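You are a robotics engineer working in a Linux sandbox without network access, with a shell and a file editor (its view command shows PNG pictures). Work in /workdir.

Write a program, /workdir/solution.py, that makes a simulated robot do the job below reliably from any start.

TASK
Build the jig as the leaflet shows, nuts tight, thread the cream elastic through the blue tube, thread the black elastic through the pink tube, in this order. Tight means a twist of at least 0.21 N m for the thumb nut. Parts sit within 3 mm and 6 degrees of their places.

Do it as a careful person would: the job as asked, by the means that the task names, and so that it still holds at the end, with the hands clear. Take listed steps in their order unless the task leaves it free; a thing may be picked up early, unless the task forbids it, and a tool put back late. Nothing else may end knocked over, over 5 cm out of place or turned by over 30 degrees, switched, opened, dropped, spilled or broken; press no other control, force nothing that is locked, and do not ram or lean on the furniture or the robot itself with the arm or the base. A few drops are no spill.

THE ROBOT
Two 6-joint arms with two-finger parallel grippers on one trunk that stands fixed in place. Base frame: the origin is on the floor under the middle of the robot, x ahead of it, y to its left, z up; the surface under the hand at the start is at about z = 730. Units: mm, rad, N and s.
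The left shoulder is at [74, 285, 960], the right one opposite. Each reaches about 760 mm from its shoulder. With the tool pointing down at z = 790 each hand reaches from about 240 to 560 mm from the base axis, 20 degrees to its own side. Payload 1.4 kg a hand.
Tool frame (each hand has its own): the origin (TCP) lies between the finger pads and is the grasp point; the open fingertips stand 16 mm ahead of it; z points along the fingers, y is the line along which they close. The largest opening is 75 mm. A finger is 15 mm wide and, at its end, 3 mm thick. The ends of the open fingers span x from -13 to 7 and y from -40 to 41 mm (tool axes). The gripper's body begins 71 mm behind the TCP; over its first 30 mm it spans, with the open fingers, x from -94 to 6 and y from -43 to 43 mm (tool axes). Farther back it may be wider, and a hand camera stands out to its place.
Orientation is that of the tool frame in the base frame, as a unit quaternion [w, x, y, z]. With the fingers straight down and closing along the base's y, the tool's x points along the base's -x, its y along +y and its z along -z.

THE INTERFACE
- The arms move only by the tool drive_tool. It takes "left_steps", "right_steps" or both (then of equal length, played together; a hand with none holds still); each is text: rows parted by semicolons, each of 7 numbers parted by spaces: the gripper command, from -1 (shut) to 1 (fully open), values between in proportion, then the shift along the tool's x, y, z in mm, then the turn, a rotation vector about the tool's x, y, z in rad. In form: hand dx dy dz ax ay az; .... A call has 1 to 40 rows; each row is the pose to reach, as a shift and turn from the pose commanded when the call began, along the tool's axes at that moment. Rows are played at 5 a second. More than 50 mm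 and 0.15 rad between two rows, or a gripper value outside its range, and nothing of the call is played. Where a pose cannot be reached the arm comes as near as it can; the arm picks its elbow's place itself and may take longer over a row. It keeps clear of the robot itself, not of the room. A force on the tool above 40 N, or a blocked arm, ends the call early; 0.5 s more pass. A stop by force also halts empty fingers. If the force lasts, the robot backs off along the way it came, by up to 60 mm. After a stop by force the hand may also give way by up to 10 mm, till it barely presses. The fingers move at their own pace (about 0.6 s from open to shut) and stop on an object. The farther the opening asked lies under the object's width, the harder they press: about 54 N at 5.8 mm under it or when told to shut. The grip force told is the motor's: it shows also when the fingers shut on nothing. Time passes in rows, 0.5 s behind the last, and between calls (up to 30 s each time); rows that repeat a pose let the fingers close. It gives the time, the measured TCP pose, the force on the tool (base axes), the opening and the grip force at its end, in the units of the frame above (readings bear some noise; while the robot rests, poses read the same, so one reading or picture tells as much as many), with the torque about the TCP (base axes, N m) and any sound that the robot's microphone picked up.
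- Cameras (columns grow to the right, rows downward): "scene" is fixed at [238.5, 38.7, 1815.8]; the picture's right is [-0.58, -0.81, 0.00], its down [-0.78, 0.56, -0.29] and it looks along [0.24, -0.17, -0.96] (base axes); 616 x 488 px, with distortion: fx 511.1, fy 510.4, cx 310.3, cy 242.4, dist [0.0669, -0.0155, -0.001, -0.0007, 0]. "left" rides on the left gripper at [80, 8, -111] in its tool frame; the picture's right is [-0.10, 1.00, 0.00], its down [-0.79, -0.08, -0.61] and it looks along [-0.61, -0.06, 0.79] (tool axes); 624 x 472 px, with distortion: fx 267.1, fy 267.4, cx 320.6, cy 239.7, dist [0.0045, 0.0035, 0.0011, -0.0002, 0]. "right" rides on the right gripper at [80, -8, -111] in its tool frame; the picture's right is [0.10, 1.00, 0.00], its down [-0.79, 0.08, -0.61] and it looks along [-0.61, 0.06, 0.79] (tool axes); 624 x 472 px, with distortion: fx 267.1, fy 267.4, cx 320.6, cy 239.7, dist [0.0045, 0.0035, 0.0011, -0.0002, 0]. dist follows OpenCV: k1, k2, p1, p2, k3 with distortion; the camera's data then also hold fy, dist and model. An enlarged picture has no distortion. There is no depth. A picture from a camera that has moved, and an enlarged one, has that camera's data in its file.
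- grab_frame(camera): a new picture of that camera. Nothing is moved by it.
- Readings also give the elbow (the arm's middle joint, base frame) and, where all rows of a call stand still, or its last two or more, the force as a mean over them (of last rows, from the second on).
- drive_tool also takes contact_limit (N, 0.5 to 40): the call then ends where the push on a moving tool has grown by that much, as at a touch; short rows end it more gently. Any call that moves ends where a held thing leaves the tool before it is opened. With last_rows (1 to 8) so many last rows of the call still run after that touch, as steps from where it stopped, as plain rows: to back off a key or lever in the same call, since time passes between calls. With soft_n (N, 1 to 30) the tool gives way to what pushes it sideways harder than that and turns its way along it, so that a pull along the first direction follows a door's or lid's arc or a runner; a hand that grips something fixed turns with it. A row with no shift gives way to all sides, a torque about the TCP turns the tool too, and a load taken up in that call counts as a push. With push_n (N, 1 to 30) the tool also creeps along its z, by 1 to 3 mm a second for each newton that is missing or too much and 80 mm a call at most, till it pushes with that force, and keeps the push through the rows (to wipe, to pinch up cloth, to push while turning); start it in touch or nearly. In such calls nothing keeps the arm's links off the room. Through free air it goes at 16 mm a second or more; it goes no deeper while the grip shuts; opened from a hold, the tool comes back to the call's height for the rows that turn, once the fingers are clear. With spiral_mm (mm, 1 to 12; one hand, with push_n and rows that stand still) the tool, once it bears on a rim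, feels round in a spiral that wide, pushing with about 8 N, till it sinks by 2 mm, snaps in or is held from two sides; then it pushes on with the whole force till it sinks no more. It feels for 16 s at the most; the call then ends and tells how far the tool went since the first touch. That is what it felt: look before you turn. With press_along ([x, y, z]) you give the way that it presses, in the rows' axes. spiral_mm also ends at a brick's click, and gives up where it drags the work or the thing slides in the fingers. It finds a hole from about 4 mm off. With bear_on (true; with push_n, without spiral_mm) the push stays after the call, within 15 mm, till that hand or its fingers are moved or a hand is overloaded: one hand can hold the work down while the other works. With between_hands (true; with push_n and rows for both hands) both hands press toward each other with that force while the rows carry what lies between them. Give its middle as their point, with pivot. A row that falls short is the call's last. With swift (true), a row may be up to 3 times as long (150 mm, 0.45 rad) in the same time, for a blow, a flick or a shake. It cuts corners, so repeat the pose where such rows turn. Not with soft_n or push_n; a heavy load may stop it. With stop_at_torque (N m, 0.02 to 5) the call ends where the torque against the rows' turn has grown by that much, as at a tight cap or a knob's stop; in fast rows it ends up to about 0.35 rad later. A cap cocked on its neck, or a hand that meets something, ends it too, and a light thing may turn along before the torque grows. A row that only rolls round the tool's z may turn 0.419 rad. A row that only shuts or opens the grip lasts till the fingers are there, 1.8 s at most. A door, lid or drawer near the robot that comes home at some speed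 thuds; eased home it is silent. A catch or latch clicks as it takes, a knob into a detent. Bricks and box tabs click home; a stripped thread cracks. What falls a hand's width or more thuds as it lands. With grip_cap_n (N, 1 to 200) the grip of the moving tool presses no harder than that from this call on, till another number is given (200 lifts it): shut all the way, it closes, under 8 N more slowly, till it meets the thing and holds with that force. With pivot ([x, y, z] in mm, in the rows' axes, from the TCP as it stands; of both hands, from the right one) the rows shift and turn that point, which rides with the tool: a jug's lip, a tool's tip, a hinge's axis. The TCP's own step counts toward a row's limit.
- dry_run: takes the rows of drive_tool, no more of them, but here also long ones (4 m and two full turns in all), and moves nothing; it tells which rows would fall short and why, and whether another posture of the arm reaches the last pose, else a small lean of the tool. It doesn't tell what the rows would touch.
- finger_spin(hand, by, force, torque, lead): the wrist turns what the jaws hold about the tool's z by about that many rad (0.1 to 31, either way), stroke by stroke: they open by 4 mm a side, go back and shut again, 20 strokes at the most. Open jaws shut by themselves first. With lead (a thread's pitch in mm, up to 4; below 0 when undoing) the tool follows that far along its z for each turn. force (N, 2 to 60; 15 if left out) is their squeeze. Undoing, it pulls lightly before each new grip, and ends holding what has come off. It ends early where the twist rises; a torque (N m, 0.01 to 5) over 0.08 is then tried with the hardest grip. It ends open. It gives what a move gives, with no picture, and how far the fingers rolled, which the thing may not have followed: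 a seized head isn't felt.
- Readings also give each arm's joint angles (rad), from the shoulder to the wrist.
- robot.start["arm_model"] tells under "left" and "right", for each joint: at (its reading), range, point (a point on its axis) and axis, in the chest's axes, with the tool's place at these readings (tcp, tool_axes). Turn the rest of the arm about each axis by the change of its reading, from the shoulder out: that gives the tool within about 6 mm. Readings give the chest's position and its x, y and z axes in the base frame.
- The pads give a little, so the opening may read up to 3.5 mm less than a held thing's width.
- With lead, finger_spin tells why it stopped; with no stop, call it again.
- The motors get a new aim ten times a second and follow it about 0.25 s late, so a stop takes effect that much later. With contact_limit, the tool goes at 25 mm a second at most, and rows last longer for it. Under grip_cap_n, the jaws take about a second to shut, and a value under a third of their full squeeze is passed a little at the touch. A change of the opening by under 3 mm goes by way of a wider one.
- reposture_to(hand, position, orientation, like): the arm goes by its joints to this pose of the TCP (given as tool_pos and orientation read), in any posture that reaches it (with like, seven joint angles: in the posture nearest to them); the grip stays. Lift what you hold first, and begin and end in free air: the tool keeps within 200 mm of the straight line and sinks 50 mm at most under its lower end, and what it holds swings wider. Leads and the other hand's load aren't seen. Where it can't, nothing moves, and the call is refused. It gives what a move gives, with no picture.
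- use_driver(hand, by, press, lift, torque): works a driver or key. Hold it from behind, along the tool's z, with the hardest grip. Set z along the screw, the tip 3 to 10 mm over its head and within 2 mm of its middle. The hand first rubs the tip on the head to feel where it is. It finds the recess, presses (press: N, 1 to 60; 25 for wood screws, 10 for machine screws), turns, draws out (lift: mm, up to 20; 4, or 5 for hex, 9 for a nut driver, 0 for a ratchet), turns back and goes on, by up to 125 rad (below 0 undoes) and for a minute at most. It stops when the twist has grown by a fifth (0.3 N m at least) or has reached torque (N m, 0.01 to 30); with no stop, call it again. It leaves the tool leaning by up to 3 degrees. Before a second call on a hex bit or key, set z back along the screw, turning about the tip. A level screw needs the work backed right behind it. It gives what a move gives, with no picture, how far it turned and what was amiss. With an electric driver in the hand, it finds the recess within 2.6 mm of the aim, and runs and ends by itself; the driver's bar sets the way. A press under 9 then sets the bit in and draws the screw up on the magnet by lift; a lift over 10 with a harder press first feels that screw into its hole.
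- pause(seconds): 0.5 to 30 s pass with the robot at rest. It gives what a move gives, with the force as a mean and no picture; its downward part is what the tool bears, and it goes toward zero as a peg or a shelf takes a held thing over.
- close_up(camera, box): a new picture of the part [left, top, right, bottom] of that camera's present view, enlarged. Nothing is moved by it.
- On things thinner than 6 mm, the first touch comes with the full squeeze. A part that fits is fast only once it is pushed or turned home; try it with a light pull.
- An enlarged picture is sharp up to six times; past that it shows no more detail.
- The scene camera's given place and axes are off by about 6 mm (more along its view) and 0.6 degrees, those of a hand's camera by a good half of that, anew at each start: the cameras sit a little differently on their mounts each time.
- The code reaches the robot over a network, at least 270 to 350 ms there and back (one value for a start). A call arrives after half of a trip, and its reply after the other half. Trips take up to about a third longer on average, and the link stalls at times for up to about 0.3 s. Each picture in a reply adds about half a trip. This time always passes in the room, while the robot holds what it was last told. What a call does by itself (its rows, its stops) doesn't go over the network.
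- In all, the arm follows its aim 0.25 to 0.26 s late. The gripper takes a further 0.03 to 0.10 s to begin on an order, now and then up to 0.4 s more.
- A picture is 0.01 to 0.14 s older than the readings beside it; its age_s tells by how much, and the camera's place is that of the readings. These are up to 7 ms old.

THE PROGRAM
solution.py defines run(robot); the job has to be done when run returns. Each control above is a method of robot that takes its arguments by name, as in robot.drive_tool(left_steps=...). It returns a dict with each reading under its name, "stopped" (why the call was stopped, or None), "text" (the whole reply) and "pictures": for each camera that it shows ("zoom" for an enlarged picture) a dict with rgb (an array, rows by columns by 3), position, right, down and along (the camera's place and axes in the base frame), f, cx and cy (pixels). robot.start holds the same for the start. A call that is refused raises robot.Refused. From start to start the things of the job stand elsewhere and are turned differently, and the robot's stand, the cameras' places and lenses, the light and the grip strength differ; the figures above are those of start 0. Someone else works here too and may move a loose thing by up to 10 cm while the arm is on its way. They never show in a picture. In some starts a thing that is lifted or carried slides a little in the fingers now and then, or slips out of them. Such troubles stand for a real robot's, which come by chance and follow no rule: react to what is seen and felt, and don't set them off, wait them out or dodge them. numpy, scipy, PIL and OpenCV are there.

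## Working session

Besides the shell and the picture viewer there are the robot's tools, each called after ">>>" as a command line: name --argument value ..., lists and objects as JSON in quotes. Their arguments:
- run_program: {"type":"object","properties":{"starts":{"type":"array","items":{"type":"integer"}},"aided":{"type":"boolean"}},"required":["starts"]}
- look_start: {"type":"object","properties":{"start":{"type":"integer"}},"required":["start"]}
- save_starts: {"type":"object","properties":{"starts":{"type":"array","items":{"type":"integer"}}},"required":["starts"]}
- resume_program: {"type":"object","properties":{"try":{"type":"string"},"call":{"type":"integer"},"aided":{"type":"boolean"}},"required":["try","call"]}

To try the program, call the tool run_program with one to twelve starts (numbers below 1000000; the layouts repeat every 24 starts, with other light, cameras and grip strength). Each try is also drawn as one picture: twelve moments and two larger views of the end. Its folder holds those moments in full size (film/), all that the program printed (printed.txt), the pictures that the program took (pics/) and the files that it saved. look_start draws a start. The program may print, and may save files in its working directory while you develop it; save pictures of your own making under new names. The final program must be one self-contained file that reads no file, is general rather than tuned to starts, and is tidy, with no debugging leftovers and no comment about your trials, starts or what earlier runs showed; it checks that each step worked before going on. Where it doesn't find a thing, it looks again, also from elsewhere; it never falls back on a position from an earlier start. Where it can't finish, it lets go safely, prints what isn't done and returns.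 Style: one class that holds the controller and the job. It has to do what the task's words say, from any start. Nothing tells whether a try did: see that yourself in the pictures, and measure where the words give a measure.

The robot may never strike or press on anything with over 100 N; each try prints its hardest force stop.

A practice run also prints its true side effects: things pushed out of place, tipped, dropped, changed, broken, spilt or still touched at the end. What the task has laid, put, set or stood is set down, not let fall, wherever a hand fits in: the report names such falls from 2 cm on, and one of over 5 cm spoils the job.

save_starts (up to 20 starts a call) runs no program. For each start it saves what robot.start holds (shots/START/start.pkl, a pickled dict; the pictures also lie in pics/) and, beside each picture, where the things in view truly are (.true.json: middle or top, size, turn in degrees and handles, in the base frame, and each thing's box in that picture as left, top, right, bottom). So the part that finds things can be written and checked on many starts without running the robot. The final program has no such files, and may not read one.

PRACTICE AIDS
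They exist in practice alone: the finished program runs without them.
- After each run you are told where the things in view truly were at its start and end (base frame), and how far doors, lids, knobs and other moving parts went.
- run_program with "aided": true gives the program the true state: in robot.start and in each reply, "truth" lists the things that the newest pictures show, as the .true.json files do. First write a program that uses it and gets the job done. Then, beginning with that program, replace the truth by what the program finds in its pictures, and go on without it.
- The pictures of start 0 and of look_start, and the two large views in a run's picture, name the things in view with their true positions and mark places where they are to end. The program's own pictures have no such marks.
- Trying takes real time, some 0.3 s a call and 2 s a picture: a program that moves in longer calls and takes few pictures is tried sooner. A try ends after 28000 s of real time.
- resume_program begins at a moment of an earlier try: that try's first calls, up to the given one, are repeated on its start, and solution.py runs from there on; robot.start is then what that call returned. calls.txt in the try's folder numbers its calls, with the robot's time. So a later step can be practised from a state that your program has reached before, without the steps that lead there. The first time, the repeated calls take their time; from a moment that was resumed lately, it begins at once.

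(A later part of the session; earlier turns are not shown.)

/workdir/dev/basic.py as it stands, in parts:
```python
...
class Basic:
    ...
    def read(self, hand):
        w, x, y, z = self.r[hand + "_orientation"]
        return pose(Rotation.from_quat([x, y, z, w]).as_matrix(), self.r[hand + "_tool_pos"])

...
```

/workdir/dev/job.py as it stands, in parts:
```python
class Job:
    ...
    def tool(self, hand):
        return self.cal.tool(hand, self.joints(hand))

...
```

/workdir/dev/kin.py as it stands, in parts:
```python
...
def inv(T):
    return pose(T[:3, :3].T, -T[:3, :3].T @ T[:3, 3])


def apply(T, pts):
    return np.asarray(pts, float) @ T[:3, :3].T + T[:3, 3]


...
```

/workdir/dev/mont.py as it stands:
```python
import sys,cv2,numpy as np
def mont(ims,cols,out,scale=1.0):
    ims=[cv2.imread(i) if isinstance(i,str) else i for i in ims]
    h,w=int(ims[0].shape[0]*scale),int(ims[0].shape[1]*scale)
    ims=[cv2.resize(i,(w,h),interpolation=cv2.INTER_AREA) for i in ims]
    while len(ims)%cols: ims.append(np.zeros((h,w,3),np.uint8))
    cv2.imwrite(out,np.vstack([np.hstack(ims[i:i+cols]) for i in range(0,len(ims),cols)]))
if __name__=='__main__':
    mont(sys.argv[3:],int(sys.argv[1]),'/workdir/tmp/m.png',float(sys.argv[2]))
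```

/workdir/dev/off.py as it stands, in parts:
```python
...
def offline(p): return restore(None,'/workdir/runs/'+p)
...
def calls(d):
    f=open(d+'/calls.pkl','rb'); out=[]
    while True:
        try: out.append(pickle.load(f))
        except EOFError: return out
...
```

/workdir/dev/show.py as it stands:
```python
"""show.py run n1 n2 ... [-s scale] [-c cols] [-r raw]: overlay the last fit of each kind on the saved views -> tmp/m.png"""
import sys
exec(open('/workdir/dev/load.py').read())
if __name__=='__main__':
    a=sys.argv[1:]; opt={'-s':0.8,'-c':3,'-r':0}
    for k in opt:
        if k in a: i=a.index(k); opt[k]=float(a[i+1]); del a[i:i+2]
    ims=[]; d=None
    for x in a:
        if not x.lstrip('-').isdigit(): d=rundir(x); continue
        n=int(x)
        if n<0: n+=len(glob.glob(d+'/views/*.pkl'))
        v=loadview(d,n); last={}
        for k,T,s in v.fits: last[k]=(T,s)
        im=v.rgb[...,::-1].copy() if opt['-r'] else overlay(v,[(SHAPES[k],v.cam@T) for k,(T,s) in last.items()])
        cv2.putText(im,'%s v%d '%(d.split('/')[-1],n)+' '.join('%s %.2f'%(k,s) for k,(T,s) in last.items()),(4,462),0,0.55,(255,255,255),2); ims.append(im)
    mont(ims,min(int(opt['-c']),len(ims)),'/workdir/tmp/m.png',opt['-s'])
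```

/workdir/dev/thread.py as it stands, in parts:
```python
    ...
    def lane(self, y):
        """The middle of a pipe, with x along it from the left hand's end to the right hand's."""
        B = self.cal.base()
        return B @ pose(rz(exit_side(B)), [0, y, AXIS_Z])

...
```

```bash
cd /workdir; python3 dev/show.py r031_start1 138 139 140 r031_start8 0 45 r031_start5 144 -s 0.8 -r 1; python3 - <<'E'
import pickle,numpy as np
np.set_printoptions(precision=1,suppress=True,linewidth=200)
exec(open('/workdir/dev/off.py').read())
job=offline('031_start5/state_491.pkl'); L=job.lane(45)
for name,kw,r,st in calls('runs/031_start5'):
    if 1276<r['clock']<1291:
        job.reply=r; print(r['clock'],st,apply(inv(L),job.tool('left')[:3,3]),np.array(r['left_contact_force']),np.array(r['left_moment'])*10,len(kw.get('left_steps','').split(';')))
E
```

```text
1276.9 ['travel'] [-219.41   -1.09   19.5 ] [ 1.8 -1.1  0.3] [ 0.   0.1 -0.1] 1
1280.0 ['line'] [-204.49   -0.7    19.37] [0.3 1.  2. ] [ 0.3  0.  -0.2] 5
1281.4 ['settle'] [-205.31   -2.56   18.08] [-0.2  1.1  0.9] [0.  0.3 0.1] 3
1285.4 ['travel'] [-205.34   -3.06   17.67] [-0.1  0.7  0.5] [ 0.1 -0.1  0.4] 1
1289.1 ['feed'] [-189.23   -4.7     5.92] [-2.4  2.7  0.7] [ 0.  -0.3 -0.2] 7
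1290.8 ['line'] [-216.92   -2.06   13.66] [ 2.  -1.7 -0.2] [0.2 0.2 0.4] 4Traceback (most recent call last):
  File "/workdir/dev/show.py", line 13, in <module>
    v=loadview(d,n); last={}
  File "<string>", line 29, in loadview
FileNotFoundError: [Errno 2] No such file or directory: '/workdir/runs/031_start11/views/138.pkl'
```

View /workdir/tmp/m.png

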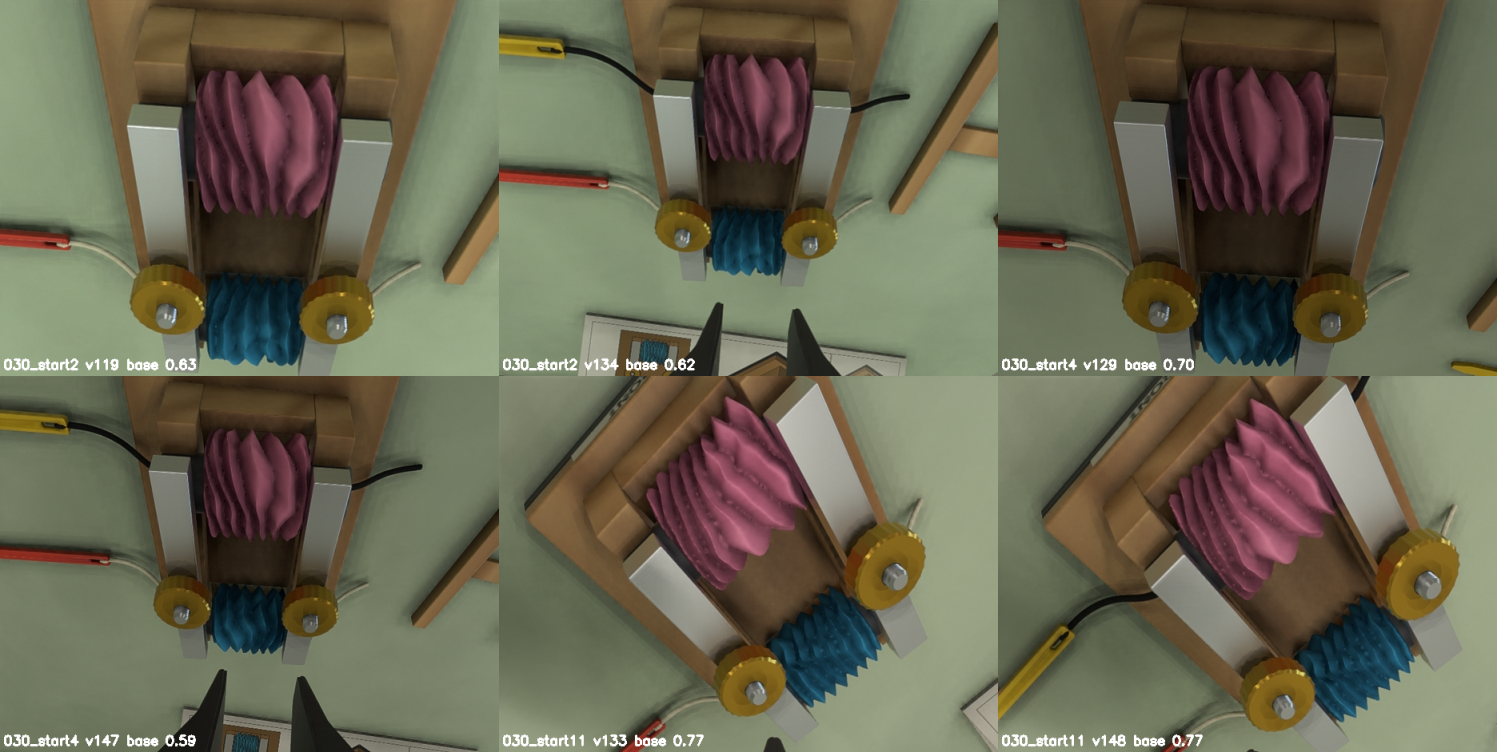

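```bash
cd /workdir; cat build.sh; wc -l dev/*.py
```

```text
#!/bin/sh
cd /workdir/dev
PARTS="kin.py shapes.py vision.py detect.py calib.py consts.py arm.py plan.py job.py calib_job.py"
for f in pick.py build.py thread.py main.py; do [ -f $f ] && PARTS="$PARTS $f"; done
if [ "$1" = final ]; then cat $PARTS > ../solution.py; else cat $PARTS trace.py script.py > ../solution.py; fi
python3 -c "import ast;ast.parse(open('/workdir/solution.py').read())" && (python3 -m pyflakes ../solution.py 2>/dev/null | grep -v redefin | head; true)
    63 dev/arm.py
    81 dev/basic.py
   377 dev/build.py
    83 dev/calib.py
   149 dev/calib_job.py
    14 dev/calls.py
    22 dev/consts.py
     9 dev/crop.py
   221 dev/detect.py
    22 dev/e1.py
    31 dev/e2.py
    32 dev/e3.py
    34 dev/e4.py
    31 dev/e5.py
    37 dev/e6.py
     4 dev/ed.py
    19 dev/evaldet.py
   303 dev/job.py
   133 dev/kin.py
    32 dev/load.py
    52 dev/main.py
     9 dev/mont.py
    26 dev/off.py
   439 dev/pick.py
     6 dev/pics.py
    67 dev/plan.py
    45 dev/script.py
     6 dev/script_main.py
   221 dev/shapes.py
    17 dev/show.py
    14 dev/sum.py
   307 dev/thread.py
   148 dev/trace.py
   287 dev/vision.py
  3341 total
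```

```bash
cd /workdir; cat dev/thread.py
```

```text
    # ------------------------------------------------------------ taking a bodkin

    def spot_bodkin(self, hand, kind):
        """Look the table over for a bodkin. Gives it as a part, roughly placed."""
        for attempt in range(3):
            views, found = self.scan(hand, 0.15 * (-1) ** attempt * (attempt > 0), 25.0 * attempt), []
            for view in views:
                spots = view.on_level(np.argwhere(view.own >= 0)[:, ::-1], TABLE + 5).reshape(*view.own.shape, 3)
                region = (np.abs(spots[..., :2] - [470, -150]) < [250, 520]).all(2)
                streak = find_streak(view, kind, region, view.cam[2, 3] - TABLE + 30)
                if streak is not None:
                    tip, rear = sorted(view.on_level(streak[0], TABLE + 5), key=lambda p: p[1])
                    found.append((abs(np.linalg.norm(tip - rear) - 150), pose(rz(azimuth(tip - rear)), (tip + rear) / 2)))
            short, T = min(found, key=lambda f: f[0], default=(np.inf, None))
            if short < (25, 60, 110)[attempt]:
                self.parts = [p for p in self.parts if p.kind != kind] + [Part(kind, T)]
                self.map_table(views)
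                return self.parts[-1]
        raise Trouble("the " + NAMES[kind] + " wasn't found")

    def streak_of(self, view, part, T, leeway, frame=np.eye(4)):
        """The bodkin's streak near T, in a view that is posed in that frame."""
        for nut in self.of_kind("nut") if part.kind == "yellow" else ():
            view.own |= view.silhouette(nut.shape, inv(frame) @ nut.T, 4)
        depths = apply(inv(view.cam) @ T, [[75, 0, 0], [-75, 0, 0]])[:, 2]
        return find_streak(view, part.kind, view.silhouette(part.shape, T, leeway), np.maximum(depths, 80))

    def measure_bodkin(self, hand, part):
        """Fix a lying bodkin's pose from aside and from above. Gives the last view, or None."""
        sightings, slimmer, others = [], 0.5, self.things(part)
        for steep in (0.7, 1.35):
            sides = [azimuth(part.T[:3, 0]) + s * np.pi / 2 for s in (-1, 1)]
            toward = min(sides, key=lambda a: heading(a) @ heading(bearing(hand, part.T[:3, 3])[0]))
            self.viewpoint(hand, part.T[:3, 3], 230, toward, steep)
            view = self.look(hand, apply(part.T, part.shape.corners), 45)
            streak = self.streak_of(view, part, part.T, 45)
            if streak is None:
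                return None
            sightings.append((view, streak[0]))
            part.T, misfit = fit_bodkin(sightings, part.T, [30, 30, 8, 0.1, 0.4], 0, others, 1.5)
            tip = view.project(apply(part.T, [75, 0, 0]))
            slimmer += streak[1] * np.sign(np.diff(np.linalg.norm(streak[0] - tip, axis=1))[0]) * np.sin(steep)
            say("bodkin", part.T, np.degrees([azimuth(part.T[:3, 0]), part.T[2, 0]]), "misfit", misfit, "slimmer", slimmer)
        low = -75 * np.sign(part.T[2, 0])
        heights = apply(part.T, [[low, 0, 0], [-low, 0, 0]])[:, 2] - TABLE
        if heights[0] < 8.5:
            flat = heights[1] < 10.5
            T = pose(rz(azimuth(part.T[:3, 0])), part.T[:3, 3]) if flat else part.T
            T = moved(T, (TABLE + 2.5 - apply(T, [low, 0, 0])[2]) * UP)
            part.T = fit_bodkin(sightings, T, [30, 30, 0.01, 1e-4 if flat else 0.1, 0.4], low, others, 1.5)[0]
        if slimmer < 0:
            part.T = part.T @ pose(rz(np.pi))
        return view if misfit < 4 else None

    def bodkin_grasp(self, hand, part, view, places, tilts, turns=(0.0,)):
        """The best way to pinch the bodkin with the fingertips' corners, at one of these places along it and
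        with the camera toward its rear, turned by one of turns: tool pose and opening, or None."""
        T, points, ranked = part.T, self.obstacles(hand, part), []
        pitch, wood, bare = np.arcsin(T[2, 0]), view.colour("wood"), view.colour("table")
        for place, place_cost in places:
            touch = apply(T, [place, 0, 0])
            touch[2] = max(TABLE - 1.5, touch[2] - 8.5)
            for turn in turns:
                skew = abs(wrap(turn, np.pi))
                for opening in np.array([26, 17]) + 25 * skew:
                    for tilt in tilts:
                        R = hand_frame(azimuth(T[:3, 0]) + np.pi + turn, np.clip(tilt - pitch * np.cos(turn), -0.85, 0.3))
                        G = pose(R, touch - R @ [7 * (tilt < -0.1), 0, 16])
                        reach = min(self.slack(hand, moved(G, z * UP)) for z in (0, 45))
                        if reach < 0.06:
                            continue
                        feet = np.array([touch + x * heading(azimuth(R[:, 0])) + s * y * R[:, 1]
                                         for x in np.arange(-13, 12, 3.0) for s in (-1, 1)
                                         for y in np.arange(opening / 2 - 2, opening / 2 + 9, 2.0)])
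                        uv = view.project(np.column_stack([feet[:, :2], np.full(len(feet), TABLE + 8)]))
                        blocked = (view.at(wood, uv) > 0.5).mean() * (touch[2] < TABLE + 14)
                        cost = place_cost + 100 * blocked + 12 * (view.at(bare, uv) < 0.3).mean() + 4 * skew
                        if blocked < 0.05:
                            ranked.append((cost + (opening < 20) - 10 * min(reach, 0.25), G, opening))
        for _, G, opening in sorted(ranked, key=lambda r: r[0]):
            if min(self.clearance(hand, moved(G, z * UP), points, opening, TABLE - 20) for z in (0, 20, 40)) > 4:
                return G, opening
        return None

    def pinch(self, hand, part, grasp):
        """Take the bodkin up, once a look from over the grasp shows it still there. Out of a pipe it is drawn back."""
        G, self.opening[hand] = grasp
        before = part.T
        self.travel(hand, moved(G, 42 * UP), hold=3)
        view = self.look(hand, apply(part.T, part.shape.corners), 15)
        streak = self.streak_of(view, part, part.T, 14)
        if streak is None:
            return False
        part.T, misfit = fit_bodkin([(view, streak[0])], part.T, [3, 6, 0.5, 0.002, 0.05], -75, self.things(part), 1.5)
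        say("pinch", untwist(inv(before) @ part.T) * [1, 1, 1, 57, 57, 57], "misfit", misfit)
        if misfit > 5 or gap(before, part.T)[0] > 12:
            return False
        G = pose(G[:3, :3], np.r_[apply(part.T @ inv(before), G[:3, 3])[:2], G[2, 3]])
        tips = [apply(inv(self.lane(y)) @ part.T, [75, 0, 0]) for y in (-LANE_Y, LANE_Y)]
        depth = max(tip[0] + 58 if np.hypot(*tip[1:]) < 18 else 0 for tip in tips)
        return self.close_on(hand, part, G, -depth * part.T[:3, 0] if depth > 0 else 30 * UP)

    def lay_handy(self, hand):
        """Lay the held bodkin on a bare spot near by, turned so that the left hand can take it by its rear."""
        part, points, ranked = self.held[hand], self.obstacles(hand), []
        low = apply(inv(self.in_hand[hand]), [0, 0, 16])[2]
        for x in range(300, 540, 20):
            for y in range(-40, 220, 20):
                for yaw in np.radians([-100, -80, -60, -40]):
                    T = pose(rz(yaw), [x, y, TABLE + max(2.5, -low)])
                    line = apply(T, [(s, 0, 0) for s in range(-90, 80, 15)])
                    room = min(self.room_at(line).min(), 30)
                    if room >= 15:
                        ranked.append((0.1 * gap(T, part.T)[0] + 10 * gap(T, part.T)[1] - room, T, line))
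        for _, T, line in sorted(ranked, key=lambda r: r[0]):
            G, again = T @ inv(self.in_hand[hand]), T @ pose(hand_frame(np.pi, -0.75), [-70, 0, 15])
            if (min(self.slack(hand, G), self.slack(hand, moved(G, 40 * UP))) > 0.06 and self.slack("left", again) > 0.25
                    and self.spare(line, part).min() > 25 and self.clearance(hand, G, points, 30, TABLE - 20) > 8):
                self.travel(hand, moved(G, 30 * UP))
                self.follow(hand, [moved(G, z * UP) for z in (16, 6, 1, -1)], touching=True, hold=3)
                return self.let_go(hand, 24, 50 * UP)
        raise Trouble("no free place for the " + NAMES[part.kind])

    def take_bodkin(self, kind, tilt):
        """Take the bodkin by its rear end with the left hand, so that it lies level when the hand has that tilt."""
        hand = "left"
        if self.held[hand]:
            self.put_down(hand)
        part = (self.of_kind(kind) or [None])[0]
        for _ in range(8):
            part = part or self.spot_bodkin(hand, kind)
            view = self.measure_bodkin(hand, part)
            if view is None:
                part = None
                continue
            grasp = self.bodkin_grasp(hand, part, view, [(-63, 0), (-66, 1), (-60, 1)], [tilt], (0, -0.15, 0.15))
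            if grasp is not None:
                if self.pinch(hand, part, grasp):
                    return part
                continue
            turns = [a + b for a in (0, np.pi) for b in (0, -0.3, 0.3, -0.6, 0.6, -0.9, 0.9)]
            grasp = self.bodkin_grasp(hand, part, view, [(x, abs(x + 20) / 40) for x in range(-65, 56, 15)],
                                      [0, -0.3, -0.6, -0.85], turns)
            if grasp is None:
                if not self.rake(hand, part):
                    raise Trouble("the " + NAMES[kind] + " can't be reached")
                part = None
            elif self.pinch(hand, part, grasp):
                self.lay_handy(hand)
        raise Trouble("the " + NAMES[kind] + " couldn't be taken up")

    # ------------------------------------------------------------ threading

    def lane(self, y):
        """The middle of a pipe, with x along it from the left hand's end to the right hand's."""
        B = self.cal.base()
        return B @ pose(rz(exit_side(B)), [0, y, AXIS_Z])

    def lane_view(self, y, points, steep=None):
        """The right camera's view of the jig and these points, posed in the lane's axes by the base itself.
        Without steep, from where the hand is."""
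        L = self.lane(y)
        points = np.vstack([apply(self.cal.base(), SHAPES["base"].corners), apply(L, points)])
        if steep is not None:
            along, across = apply(inv(L), points)[:, 0], apply(inv(L), self.cal.base()[:3, 3])[1]
            target = apply(L, [(along.min() + along.max()) / 2, across, -15])
            toward = azimuth(self.cal.base()[:3, 0]) + robot_side(self.cal.base())
            self.viewpoint("right", target, max(250, np.ptp(along)), toward, steep)
        view = self.look("right", points, 22)
        base = self.base_in(view, 0.3)
        if base is None:
            self.look_at_base(doubt=1.0)
            raise Trouble("the jig wasn't seen where it had been")
        view.cam = inv(base @ inv(self.cal.base()) @ self.lane(y)) @ view.cam
        return view

    def watch_bodkin(self, part, y, guess, spread, steeps, ends):
        """The bodkin's pose in the lane's axes, by its tip or by both ends, or None where it isn't seen."""
        jig = [(self.jig(), inv(self.lane(y)) @ self.cal.base())]
        shown = [[85, 0, 0], [-85 if ends > 1 or guess[0, 3] > 0 else -15, 0, 0]]
        sightings = []
        for steep in steeps:
            view = self.lane_view(y, apply(guess, shown), steep)
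            ahead = guess @ pose(None, [40 * (0 < guess[0, 3] < 60), 0, 0])
            streak = self.streak_of(view, part, ahead, 4 * spread[1] + 4, self.lane(y))
            if streak is None:
                return None
            sightings.append((view, streak[0]))
        T, misfit = fit_bodkin(sightings, guess, spread, 60, jig, 0.5, ends)
        say("watch", apply(T, [75, 0, 0]), np.degrees([azimuth(T[:3, 0]), T[2, 0]]), "was", apply(guess, [75, 0, 0]), "misfit", misfit)
        return T if misfit < 3 else None

    def aim_bodkin(self, part, y):
        """Bring the held bodkin onto the pipe's axis, its tip just short of the mouth, guided by the right camera."""
        hand = "left"
        self.travel(hand, self.lane(y) @ pose(None, [-150, 0, 8]) @ inv(self.in_hand[hand]))
        wanted, spread, steeps = pose(None, [-130, 0, 0]), [8, 6, 8, 0.08, 0.04], (1.3, 0.55)
        for _ in range(5):
            self.check_hold(hand)
            guess = inv(self.lane(y)) @ self.tool(hand) @ self.in_hand[hand]
            seen = self.watch_bodkin(part, y, guess, spread, steeps, 1)
            if seen is None and len(steeps) > 1:
                break
            if seen is not None:
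                self.in_hand[hand] = inv(self.tool(hand)) @ self.lane(y) @ seen
                off = np.linalg.norm(apply(seen, [[75, 0, 0], [0, 0, 0]])[:, 1:], axis=1)
                if off[0] < 3 and off[1] < 4:
                    return
            if seen is None or len(steeps) == 1 and gap(seen, guess)[0] > 4:
                spread, steeps = [8, 6, 8, 0.08, 0.04], (1.3, 0.55)
                continue
            G = self.lane(y) @ wanted @ inv(self.in_hand[hand])
            self.line(hand, G, step=10, hold=3)
            self.settle(hand, G, point=apply(self.in_hand[hand], [50, 0, 0]), weights=np.eye(3) - 0.8 * np.outer(*[self.lane(y)[:3, 0]] * 2))
            spread, steeps = [3, 2, 3, 0.03, 0.01], (None,)
        raise Trouble("the " + NAMES[part.kind] + " couldn't be aimed at the pipe")

    def feed(self, kind, y):
        """Push the bodkin into the pipe with the left hand till its tip stands out at the far end."""
        hand = "left"
        self.park("right")
        tilt = max((-0.68, -0.62, -0.74, -0.8), key=lambda t: min(
            0.25, *(self.slack(hand, self.lane(y) @ pose(hand_frame(np.pi, t), [x, 0, 10])) for x in (-225, -60))))
        part = self.take_bodkin(kind, tilt)
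        self.aim_bodkin(part, y)
        self.travel("right", post("right", 0.1, 290, 960), hold=0)
        L, points = self.lane(y), self.obstacles(hand)
        start = (inv(L) @ self.tool(hand) @ self.in_hand[hand])[0, 3]
        way = [L @ pose(None, [x, 0, -1.5]) @ inv(self.in_hand[hand]) for x in np.arange(start, 12, 2.0)]
        way = [G for G in way if hand_distance(apply(inv(G), points), self.width(hand)).min() > 2]
        for leg in np.array_split(way, 5):
            done = self.follow(hand, leg[::-4][::-1], hold=3)
            self.check_hold(hand)
            short = (leg[-1][:3, 3] - self.tool(hand)[:3, 3]) @ L[:3, 0]
            say("pushed", inv(L) @ self.tool(hand) @ self.in_hand[hand], "short", short, np.array(self.reply["left_contact_force"]))
            if not done or short > 9:
                self.line(hand, moved(way[0], -15 * L[:3, 0]))
                raise Trouble("the " + NAMES[kind] + " didn't go into the pipe")
        self.nod(hand, 4)
        self.let_go(hand, 22, 45 * UP - 45 * L[:3, 0])
        self.fed.add(kind)

    def draw(self, part, y):
        """Take the bodkin where it stands out, draw the elastic through and lay the bodkin down."""
        hand, goal = "right", pose(None, [175, 0, 3 - AXIS_Z])
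        for _ in range(5):
            guess = inv(self.lane(y)) @ part.T
            inside = guess[0, 3] < 40
            if inside:
                guess = pose(None, [guess[0, 3], 0, -7])
            seen = self.watch_bodkin(part, y, guess, [20, 2, 1.5, 0.02, 0.02] if inside else [40, 10, 15, 0.25, 0.2],
                                     (1.2, 0.55), 1 if inside else 2)
            if inside and (seen is None or seen[0, 3] < -8):
                self.fed.remove(part.kind)
                raise Trouble("the " + NAMES[part.kind] + " doesn't stand out of the pipe")
            if seen is None:
                part = self.spot_bodkin(hand, part.kind)
                continue
            part.T = self.lane(y) @ seen
            if seen[0, 3] > 150:
                return
            along, grasps = self.lane(y) if seen[0, 3] < 80 else part.T, []
            for farther in (0, 3, 6, 9):
                place = max(57 - seen[0, 3], -20) + farther
                for tilt in (0.1, 0, -0.1, -0.2) if place < 60 or not farther else ():
                    R = hand_frame(azimuth(-along[:3, 0]), tilt - np.arcsin(along[2, 0]))
                    G = pose(R, apply(part.T, [place, 0, 0]) - R @ [0, 0, 9])
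                    G = moved(G, max(TABLE + 15 - G[2, 3], 0) * UP)
                    if self.slack(hand, self.lane(y) @ moved(goal, 8 * UP) @ inv(part.T) @ G) > 0.04:
                        grasps.append((G, 23, 10 * abs(tilt) + 0.5 * farther))
            choice = self.best_grasp(hand, grasps, self.obstacles(hand, part), 60)
            if choice is None or choice[0] < 1:
                raise Trouble("the " + NAMES[part.kind] + " can't be reached")
            _, G, self.opening[hand] = choice
            grip = inv(self.lane(y)) @ G
            self.travel(hand, moved(G, 60 * UP), hold=3)
            view = self.lane_view(y, apply(seen, [[85, 0, 0]]))
            L = self.cal.camera(hand, view.joints) @ inv(view.cam)
            L = level(L, self.lane(y))
            part.T = L @ seen
            if self.close_on(hand, part, L @ grip, 2 * UP):
                low = max(-apply(inv(self.in_hand[hand]), [0, 0, 16])[2], 0)
                way = [pose(None, [x, 0, -3]) for x in np.arange(seen[0, 3] + 8, 135, 14.0)]
                way += straight(way[-1] if way else seen, moved(goal, (low - 3) * UP), 12)
                self.follow(hand, [L @ T @ inv(self.in_hand[hand]) for T in way], touching=True, hold=3)
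                self.check_hold(hand)
                self.let_go(hand, 26, 60 * UP)
        raise Trouble("the " + NAMES[part.kind] + " couldn't be drawn through")

    def thread(self, kind, y):
        if not self.calibrated["left"]:
            self.park("right")
            self.calibrate("left")
            self.find_tips("left")
        if kind not in self.fed:
            self.feed(kind, y)
        self.park("left")
        self.draw(self.of_kind(kind)[0], y)
        ends = {-60, 60}
        for steep in (1.3, 1.0, 0.7):
            view = self.lane_view(y, [[-130, 0, -58], [130, 0, -58]], steep)
            say("strands", *[strand_at(view, x) for x in (-60, 60)])
            ends = {x for x in ends if strand_at(view, x) < 0.2}
            if not ends:
                return
        raise Trouble("the elastic isn't seen at both ends of its pipe")
```

```bash
cd /workdir; cat dev/script.py dev/trace.py dev/main.py dev/load.py dev/off.py
```

```text
RESUME = None


def lay_flat(job, kind):
    part = job.take(kind); hand = "right"
    R = facing(part.T, job.tool(hand), kind)
    rest = pose(hand_frame(0, np.pi / 2) if job.in_hand[hand][0, 2] > 0 else hand_frame(0, -np.pi / 2), [*part.T[:2, 3], TABLE + (13 if kind == "pipe" else 23)])
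    if kind == "pipe": rest = pose(rest[:3, :3] @ ry(-0.12), rest[:3, 3] + 6 * UP)
    rest = job.free_spot(hand, part, rest)
    job.touch_down(hand, rest)
    job.let_go(hand, job.width(hand) + 14, 60 * UP)


def spoil(job, what):
    for w in what:
        try:
            if w == "nut":
                part = min(job.of_kind("nut"), key=lambda p: abs(bearing("right", p.T[:3, 3])[1] - 430))
                old = job.grasps
                job.grasps = lambda p, T, f: old(p, T @ pose(rx(np.pi)), f)
                ok = job.pick("right", part, True)
                del job.grasps
                if ok: job.flip("right")
            elif w == "bar":
                job.take("bar"); job.tip_over("right")
            else:
                lay_flat(job, w)
        except Trouble:
            job.free_hands()
    job.recount()
    say("SPOILED", *[(p.kind, p.T) for p in job.parts[:4]]); say(*[(p.kind, p.T) for p in job.parts[4:]])


def script(job, resumed):
    start = int(os.getcwd().split("start")[-1].split("_")[0])
    what = {26: ("nut", "bar"), 28: ("blue", "pipe"), 33: ("pink", "pipe", "nut", "bar")}.get(start)
    if what:
        first = job.lay_tube
        def lay(kind, y):
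            del job.lay_tube
            spoil(job, what)
            job.lay_tube(kind, y)
        job.lay_tube = lambda kind, y: lay(kind, y) if "lay_tube" in job.__dict__ else job.lay_tube(kind, y)
    job.work()


# ================================================================ DEV ONLY
import weakref, gc, resource, pickle, sys, time, os, traceback, functools
np.set_printoptions(precision=1, suppress=True, linewidth=200)
DEV = dict(stack=[], depth=0, calls=0, views=[], clock=0.0, job=None)


def brief(v):
    if isinstance(v, np.ndarray) and v.shape == (4, 4):
        return "[%.1f %.1f %.1f|z %.2f %.2f %.2f]" % (*v[:3, 3], *v[:3, 2])
    if isinstance(v, Part): return v.kind + "@%.0f,%.0f" % tuple(v.T[:2, 3])
    if isinstance(v, View): return "v%d" % v.n
    if isinstance(v, Fit): return "fit(%.2f n%d c%.2f %s)" % (v.score, v.count, v.cover, brief(v.T))
    if isinstance(v, (float, np.floating)): return "%.2f" % v
    if isinstance(v, np.ndarray): return str(v) if v.size <= 6 else "arr"
    if isinstance(v, (list, tuple)): return "(" + ",".join(brief(x) for x in v) + ")" if len(v) <= 4 else "list%d" % len(v)
    if callable(v): return "fn"
    return str(v)[:60]


def say(*a):
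    print("%6.1f #%d" % (DEV["clock"], DEV["calls"]), " " * DEV["depth"], *[x if isinstance(x, str) else brief(x) for x in a])


class Spy:
    def __init__(self, robot):
        self.r, self.start, self.Refused = robot, robot.start, robot.Refused

    def __getattr__(self, name):
        def call(**kw):
            if DEV["clock"] > 2500: raise SystemError("dev time limit")
            r = getattr(self.r, name)(**kw)
            if name != "close_up":
                with open("calls.pkl", "ab") as f: pickle.dump((name, kw, {k: v for k, v in r.items() if k not in ("pictures", "truth")}, DEV["stack"][-1:]), f)
            DEV["calls"] += 1
            DEV["clock"] = r.get("clock", DEV["clock"])
            if r.get("truth"): DEV["truth"] = r["truth"]
            odd = [l for l in r["text"].split("\n") if not l.startswith(("left_", "right_", "chest", "clock", "taken", "truth")) and "joints allow" not in l and "stops so far" not in l]
            if odd and name not in ("close_up", "dry_run"): say("  TEXT", name, " | ".join(odd)[:420])
            return r
        return call


QUIET = "leeway bar_seat lane jig streak_of reading joints tool width play things obstacles clearance slack raised sweep route repose loads room_at spare check_hold follow resync grasps of_kind stranger held_at seated nod swing off_line nudge land persist accept best_grasp reach_at on_table".split()


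def traced(name, fn):
    @functools.wraps(fn)
    def inner(self, *a, **k):
        leaf = name in ("look", "line", "settle", "fingers", "base_in", "travel")
        t0 = time.process_time()
        if not leaf: say(name, *a)
        DEV["depth"] += 1
        DEV["stack"].append(name)
        try:
            r = fn(self, *a, **k)
        except Trouble as e:
            DEV["depth"] -= 1
            say("!!", name, str(e)); raise
        finally:
            DEV["stack"].pop()
        DEV["depth"] -= 1
        if name == "look":
            r.n = DEV["count"] = DEV.get("count", -1) + 1; r.fits = []; DEV["views"].append(weakref.ref(r)); gc.collect(); r.call = DEV["calls"]; r.truth = DEV.get("truth"); r.width = self.width(a[0]); r.things = [(k, T.copy()) for sh, T in self.things() for k in SHAPES if SHAPES[k] is sh]
            say("look", a[0], r, "zoom %.1f" % (r.f / 267), "cpu %.1f" % (time.process_time() - t0))
        elif name in ("line", "travel", "settle"):
            now = self.tool(a[0])
            say(name, a[0], a[1], "off", now[:3, 3] - a[1][:3, 3], "%.1fdeg" % np.degrees(gap(now, a[1])[1]), "F", np.array(self.reply[a[0] + "_contact_force"]), "w", self.width(a[0]), "->", r, *(["cpu %.1f" % (time.process_time() - t0)] if name == "travel" else []))
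        elif name == "base_in":
            say(name, *a, "->", None if r is None else untwist(inv(self.cal.base()) @ r) * [1, 1, 1, 57, 57, 57], a[0].fits[-1][2] if a[0].fits else None, "cpu %.1f" % (time.process_time() - t0))
        elif leaf or r is not None:
            say(name, *(a if leaf else ()), "->", r)
        if name in CHECKPOINTS: checkpoint(self, name)
        return r
    return inner


CHECKPOINTS = ("survey", "set_base_right", "lay_tube", "slide_pipe", "fit_bar", "screw_nut", "thread")
_refine = refine


def refine(views, shape, T, *a, **k):
    f = _refine(views, shape, T, *a, **k)
    for v in views:
        if hasattr(v, "fits"): v.fits.append((([n for n in SHAPES if SHAPES[n] is shape] + ["base"])[0], inv(v.cam) @ f.T, f))
    return f


def checkpoint(job, name):
    state = {k: v for k, v in job.__dict__.items() if k not in ("robot", "reply")}
    for p in job.parts: p.shape = None
    parts = list(job.parts)
    state["parts"] = [dict(p.__dict__) for p in parts]
    for p in job.parts: p.shape = SHAPES[p.kind]
    state["cal"] = job.cal.__dict__; state["held"] = {h: None for h in SIDE}
    state["reply"] = {k: v for k, v in job.reply.items() if k != "pictures"}
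    pickle.dump(state, open("state_%d.pkl" % (DEV["calls"] + DEV.get("first", 0)), "wb"))
    say("CHECKPOINT", name, DEV["calls"] + DEV.get("first", 0), "MB", resource.getrusage(0).ru_maxrss // 1024)


def restore(robot, path):
    job = Job.__new__(Job); state = pickle.load(open(path, "rb")); job.__dict__.update(state)
    job.__dict__.setdefault("calibrated", {"right": True, "left": False})
    job.robot = robot; job.cal = Calibration.__new__(Calibration); job.cal.__dict__.update(state["cal"])
    if len(job.cal.x) == 33:
        job.cal.x = np.r_[job.cal.x, 0, 0]; job.cal.P = np.pad(job.cal.P, (0, 2)); job.cal.P[33, 33] = job.cal.P[34, 34] = 25
        job.free = {"right": job.room > 0, "left": np.zeros(job.room.shape, bool)}; job.fixtures = {"right": job.fixtures, "left": np.zeros((0, 3))}; job.fed = set()
    job.parts = []; job.__dict__.setdefault("fed", set()); job.__dict__.setdefault("front_known", True)
    for d in state["parts"]:
        p = Part(d["kind"], d["T"]); p.__dict__.update(d); p.shape = SHAPES[p.kind]; job.parts.append(p)
    DEV["first"] = int(path.split("_")[-1][:-4])
    return job


def dump_view(v):
    if hasattr(v, "things"):
        os.makedirs("views", exist_ok=True)
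        pickle.dump(dict(png=cv2.imencode(".png", v.rgb)[1], f=v.f, centre=v.centre, hand=v.hand, joints=v.joints, cam=getattr(v, "cam0", v.cam), mount=v.mount, table=v.table, width=v.width, truth=v.truth, things=v.things,
                         fits=[(k, T, f.score) for k, T, f in v.fits]), open("views/%d.pkl" % v.n, "wb"))


View.__del__ = dump_view


def dump():
    for v in DEV["views"]:
        if v() is not None and DEV.get("end"): dump_view(v())


for _n, _f in list(Job.__dict__.items()):
    if callable(_f) and not _n.startswith("_") and _n not in QUIET:
        setattr(Job, _n, traced(_n, _f))


def run(robot):
    sys.stdout = open("log.txt", "w", buffering=1)
    spy = Spy(robot)
    try:
        resumed = robot.start.get("clock", 1) > 0
        job = restore(spy, "/workdir/runs/" + RESUME) if resumed else Job(spy)
        DEV["job"] = job
        script(job, resumed)
    except Exception:
        print(traceback.format_exc())
    DEV["end"] = True; dump()
    if DEV["job"]:
        j = DEV["job"]; say("END cpu %.0f" % time.process_time(), *j.parts[:4]); say(*j.parts[4:]); say("base", j.cal.base(), np.degrees(j.cal.x[32]), "x", np.degrees(j.cal.x[:6]), j.cal.x[9:12])

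    # ------------------------------------------------------------ the job as a whole

    def free_hands(self):
        """Set down what the hands hold, and lift them clear."""
        for hand in SIDE:
            try:
                self.check_hold(hand)
                if self.held[hand] and self.held[hand].kind in self.fed:
                    self.let_go(hand, 26, 50 * UP)
                elif self.held[hand]:
                    self.line(hand, moved(self.tool(hand), 40 * UP))
                    self.put_down(hand)
                elif self.tool(hand)[2, 3] < TABLE + 130:
                    self.line(hand, moved(self.tool(hand), 50 * UP))
            except Trouble as trouble:
                print(trouble)

    def persist(self, step, *args):
        """Do a step; where it goes wrong, tidy up and begin it again."""
        for tries_left in range(5, -1, -1):
            try:
                return step(*args)
            except Trouble as trouble:
                print(trouble)
                self.free_hands()
                if not tries_left:
                    raise

    def work(self):
        steps = [("find the parts", self.survey), ("bring the base within reach", self.set_base_right),
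                 ("lay in the blue tube", self.lay_tube, "blue", -LANE_Y), ("lay in the pink tube", self.lay_tube, "pink", LANE_Y),
                 ("slide a pipe into the blue tube", self.slide_pipe, -LANE_Y), ("slide a pipe into the pink tube", self.slide_pipe, LANE_Y),
                 ("fit the first bar", self.fit_bar, STUD_X), ("fit the second bar", self.fit_bar, -STUD_X),
                 ("tighten the first nut", self.screw_nut, STUD_X), ("tighten the second nut", self.screw_nut, -STUD_X),
                 ("thread the cream elastic", self.thread, "red", -LANE_Y), ("thread the black elastic", self.thread, "yellow", LANE_Y)]
        while steps:
            try:
                self.persist(*steps[0][1:])
            except Trouble:
                break
            steps.pop(0)
        for hand in SIDE:
            try:
                self.park(hand)
            except Trouble as trouble:
                print(trouble)
        print("Not done: " + ", ".join(step[0] for step in steps) + "." if steps else "The jig is built and threaded.")


def run(robot):
    Job(robot).work()
import sys,pickle,time,glob
sys.path.insert(0,'/workdir/dev')
from mont import mont
for _f in ('kin','shapes','vision','calib'): exec(compile(open(f'/workdir/dev/{_f}.py').read(),_f+'.py','exec'))
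import os
if os.path.exists('/workdir/dev/detect.py'): exec(compile(open('/workdir/dev/detect.py').read(),'detect.py','exec'))
np.set_printoptions(precision=2,suppress=True,linewidth=170)
def rd(r,h):
    w,x,y,z=r[h+'_orientation']; return pose(Rotation.from_quat([x,y,z,w]).as_matrix(),r[h+'_tool_pos'])
def mounts(d):
    _s=pickle.load(open('/workdir/shots/%s/start.pkl'%d.split('start')[-1],'rb'))
    return {h:inv(rd(_s,h))@camera_pose(_s['pictures'][h]) for h in SIDE}
def loadcal(d):
    cal=Calibration(mounts(d)); cal.x,cal.P=pickle.load(open(d+'/cal.pkl','rb')); return cal
def mkview(s,cal,table=None):
    h=s['cam']; q=inverse(h,camera_pose(s['pic'])@inv(cal.given[h]))
    return View(s['pic'],h,q,s['read'][h+'_width'],cal.mount(h),cal.camera(h,q),table)
def overlay(v,items,own=True):
    im=v.rgb[...,::-1].copy()
    if own: cv2.drawContours(im,cv2.findContours(v.own,cv2.RETR_LIST,cv2.CHAIN_APPROX_NONE)[0],-1,(255,0,255),1)
    for sh,T in items:
        for u in visible_edges(v,sh,T)[1]: cv2.circle(im,tuple((u*16).astype(int)),12,(0,0,255) if sh.colour=='yellow' else (0,255,255),-1,cv2.LINE_AA,4)
    return im
def truthT(t): return pose(rz(np.radians(t['yaw'])),[*t['centre'][:2],730 if t['name']=='jig base' else t['centre'][2]])
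def rundir(x):
    if x.startswith('s'): return sorted(glob.glob('/workdir/runs/*_start%s'%x[1:])+glob.glob('/workdir/runs/*_start%s_*'%x[1:]))[-1]
    return sorted(glob.glob('/workdir/runs/'+x[1:]+'*'))[-1]
def loadview(d,n):
    s=pickle.load(open('%s/views/%d.pkl'%(d,n),'rb'))
    v=View(dict(rgb=cv2.imdecode(s['png'],1),f=s['f'],cx=s['centre'][0],cy=s['centre'][1]),s['hand'],s['joints'],s['width'],s['mount'],s['cam'],s['table'])
    v.fits,v.truth,v.width,v.things=s['fits'],s['truth'],s['width'],[(SHAPES[k],T) for k,T in s['things']]
    return v
"""exec this: offline Job from a state file: job=offline('026_start0/state_198.pkl')"""
import sys,os,pickle,glob,time
sys.path.insert(0,'/workdir/dev')
from mont import mont
for _f in ('kin','shapes','vision','detect','calib','consts','arm','plan'): exec(compile(open(f'/workdir/dev/{_f}.py').read(),_f+'.py','exec'))
exec(compile(''.join(open(f'/workdir/dev/{_f}.py').read() for _f in ('job','calib_job','pick','build','thread','main') if os.path.exists(f'/workdir/dev/{_f}.py')),'job.py','exec'))
_s=open('/workdir/dev/load.py').read(); exec(_s[_s.index('np.set_printoptions'):])
def say(*a): pass
DEV={}
_s=open('/workdir/dev/trace.py').read(); exec(_s[_s.index('def restore'):_s.index('def dump')])
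def offline(p): return restore(None,'/workdir/runs/'+p)
def put(job,hand,T,width=None):
    R=forward(hand,job.cal.readings(hand,T)); x,y,z,w=Rotation.from_matrix(R[:3,:3]).as_quat()
    job.reply[hand+'_orientation']=[w,x,y,z]; job.reply[hand+'_tool_pos']=R[:3,3]
    if width is not None: job.reply[hand+'_width']=width
def calls(d):
    f=open(d+'/calls.pkl','rb'); out=[]
    while True:
        try: out.append(pickle.load(f))
        except EOFError: return out
import json
def picview(job,run,n,hand='right',width=None):
    f=sorted(glob.glob('/workdir/runs/%s/pics/*_zoom.png'%run),key=lambda s:int(s.split('/')[-1].split('_')[0]))[n]
    p=json.load(open(f[:-4]+'.json')); p['rgb']=cv2.imread(f)[...,::-1].copy()
    q=inverse(hand,camera_pose(p)@inv(job.cal.given[hand]))
    return View(p,hand,q,job.width(hand) if width is None else width,job.cal.mount(hand),job.cal.camera(hand,q),job.tint[hand])
```

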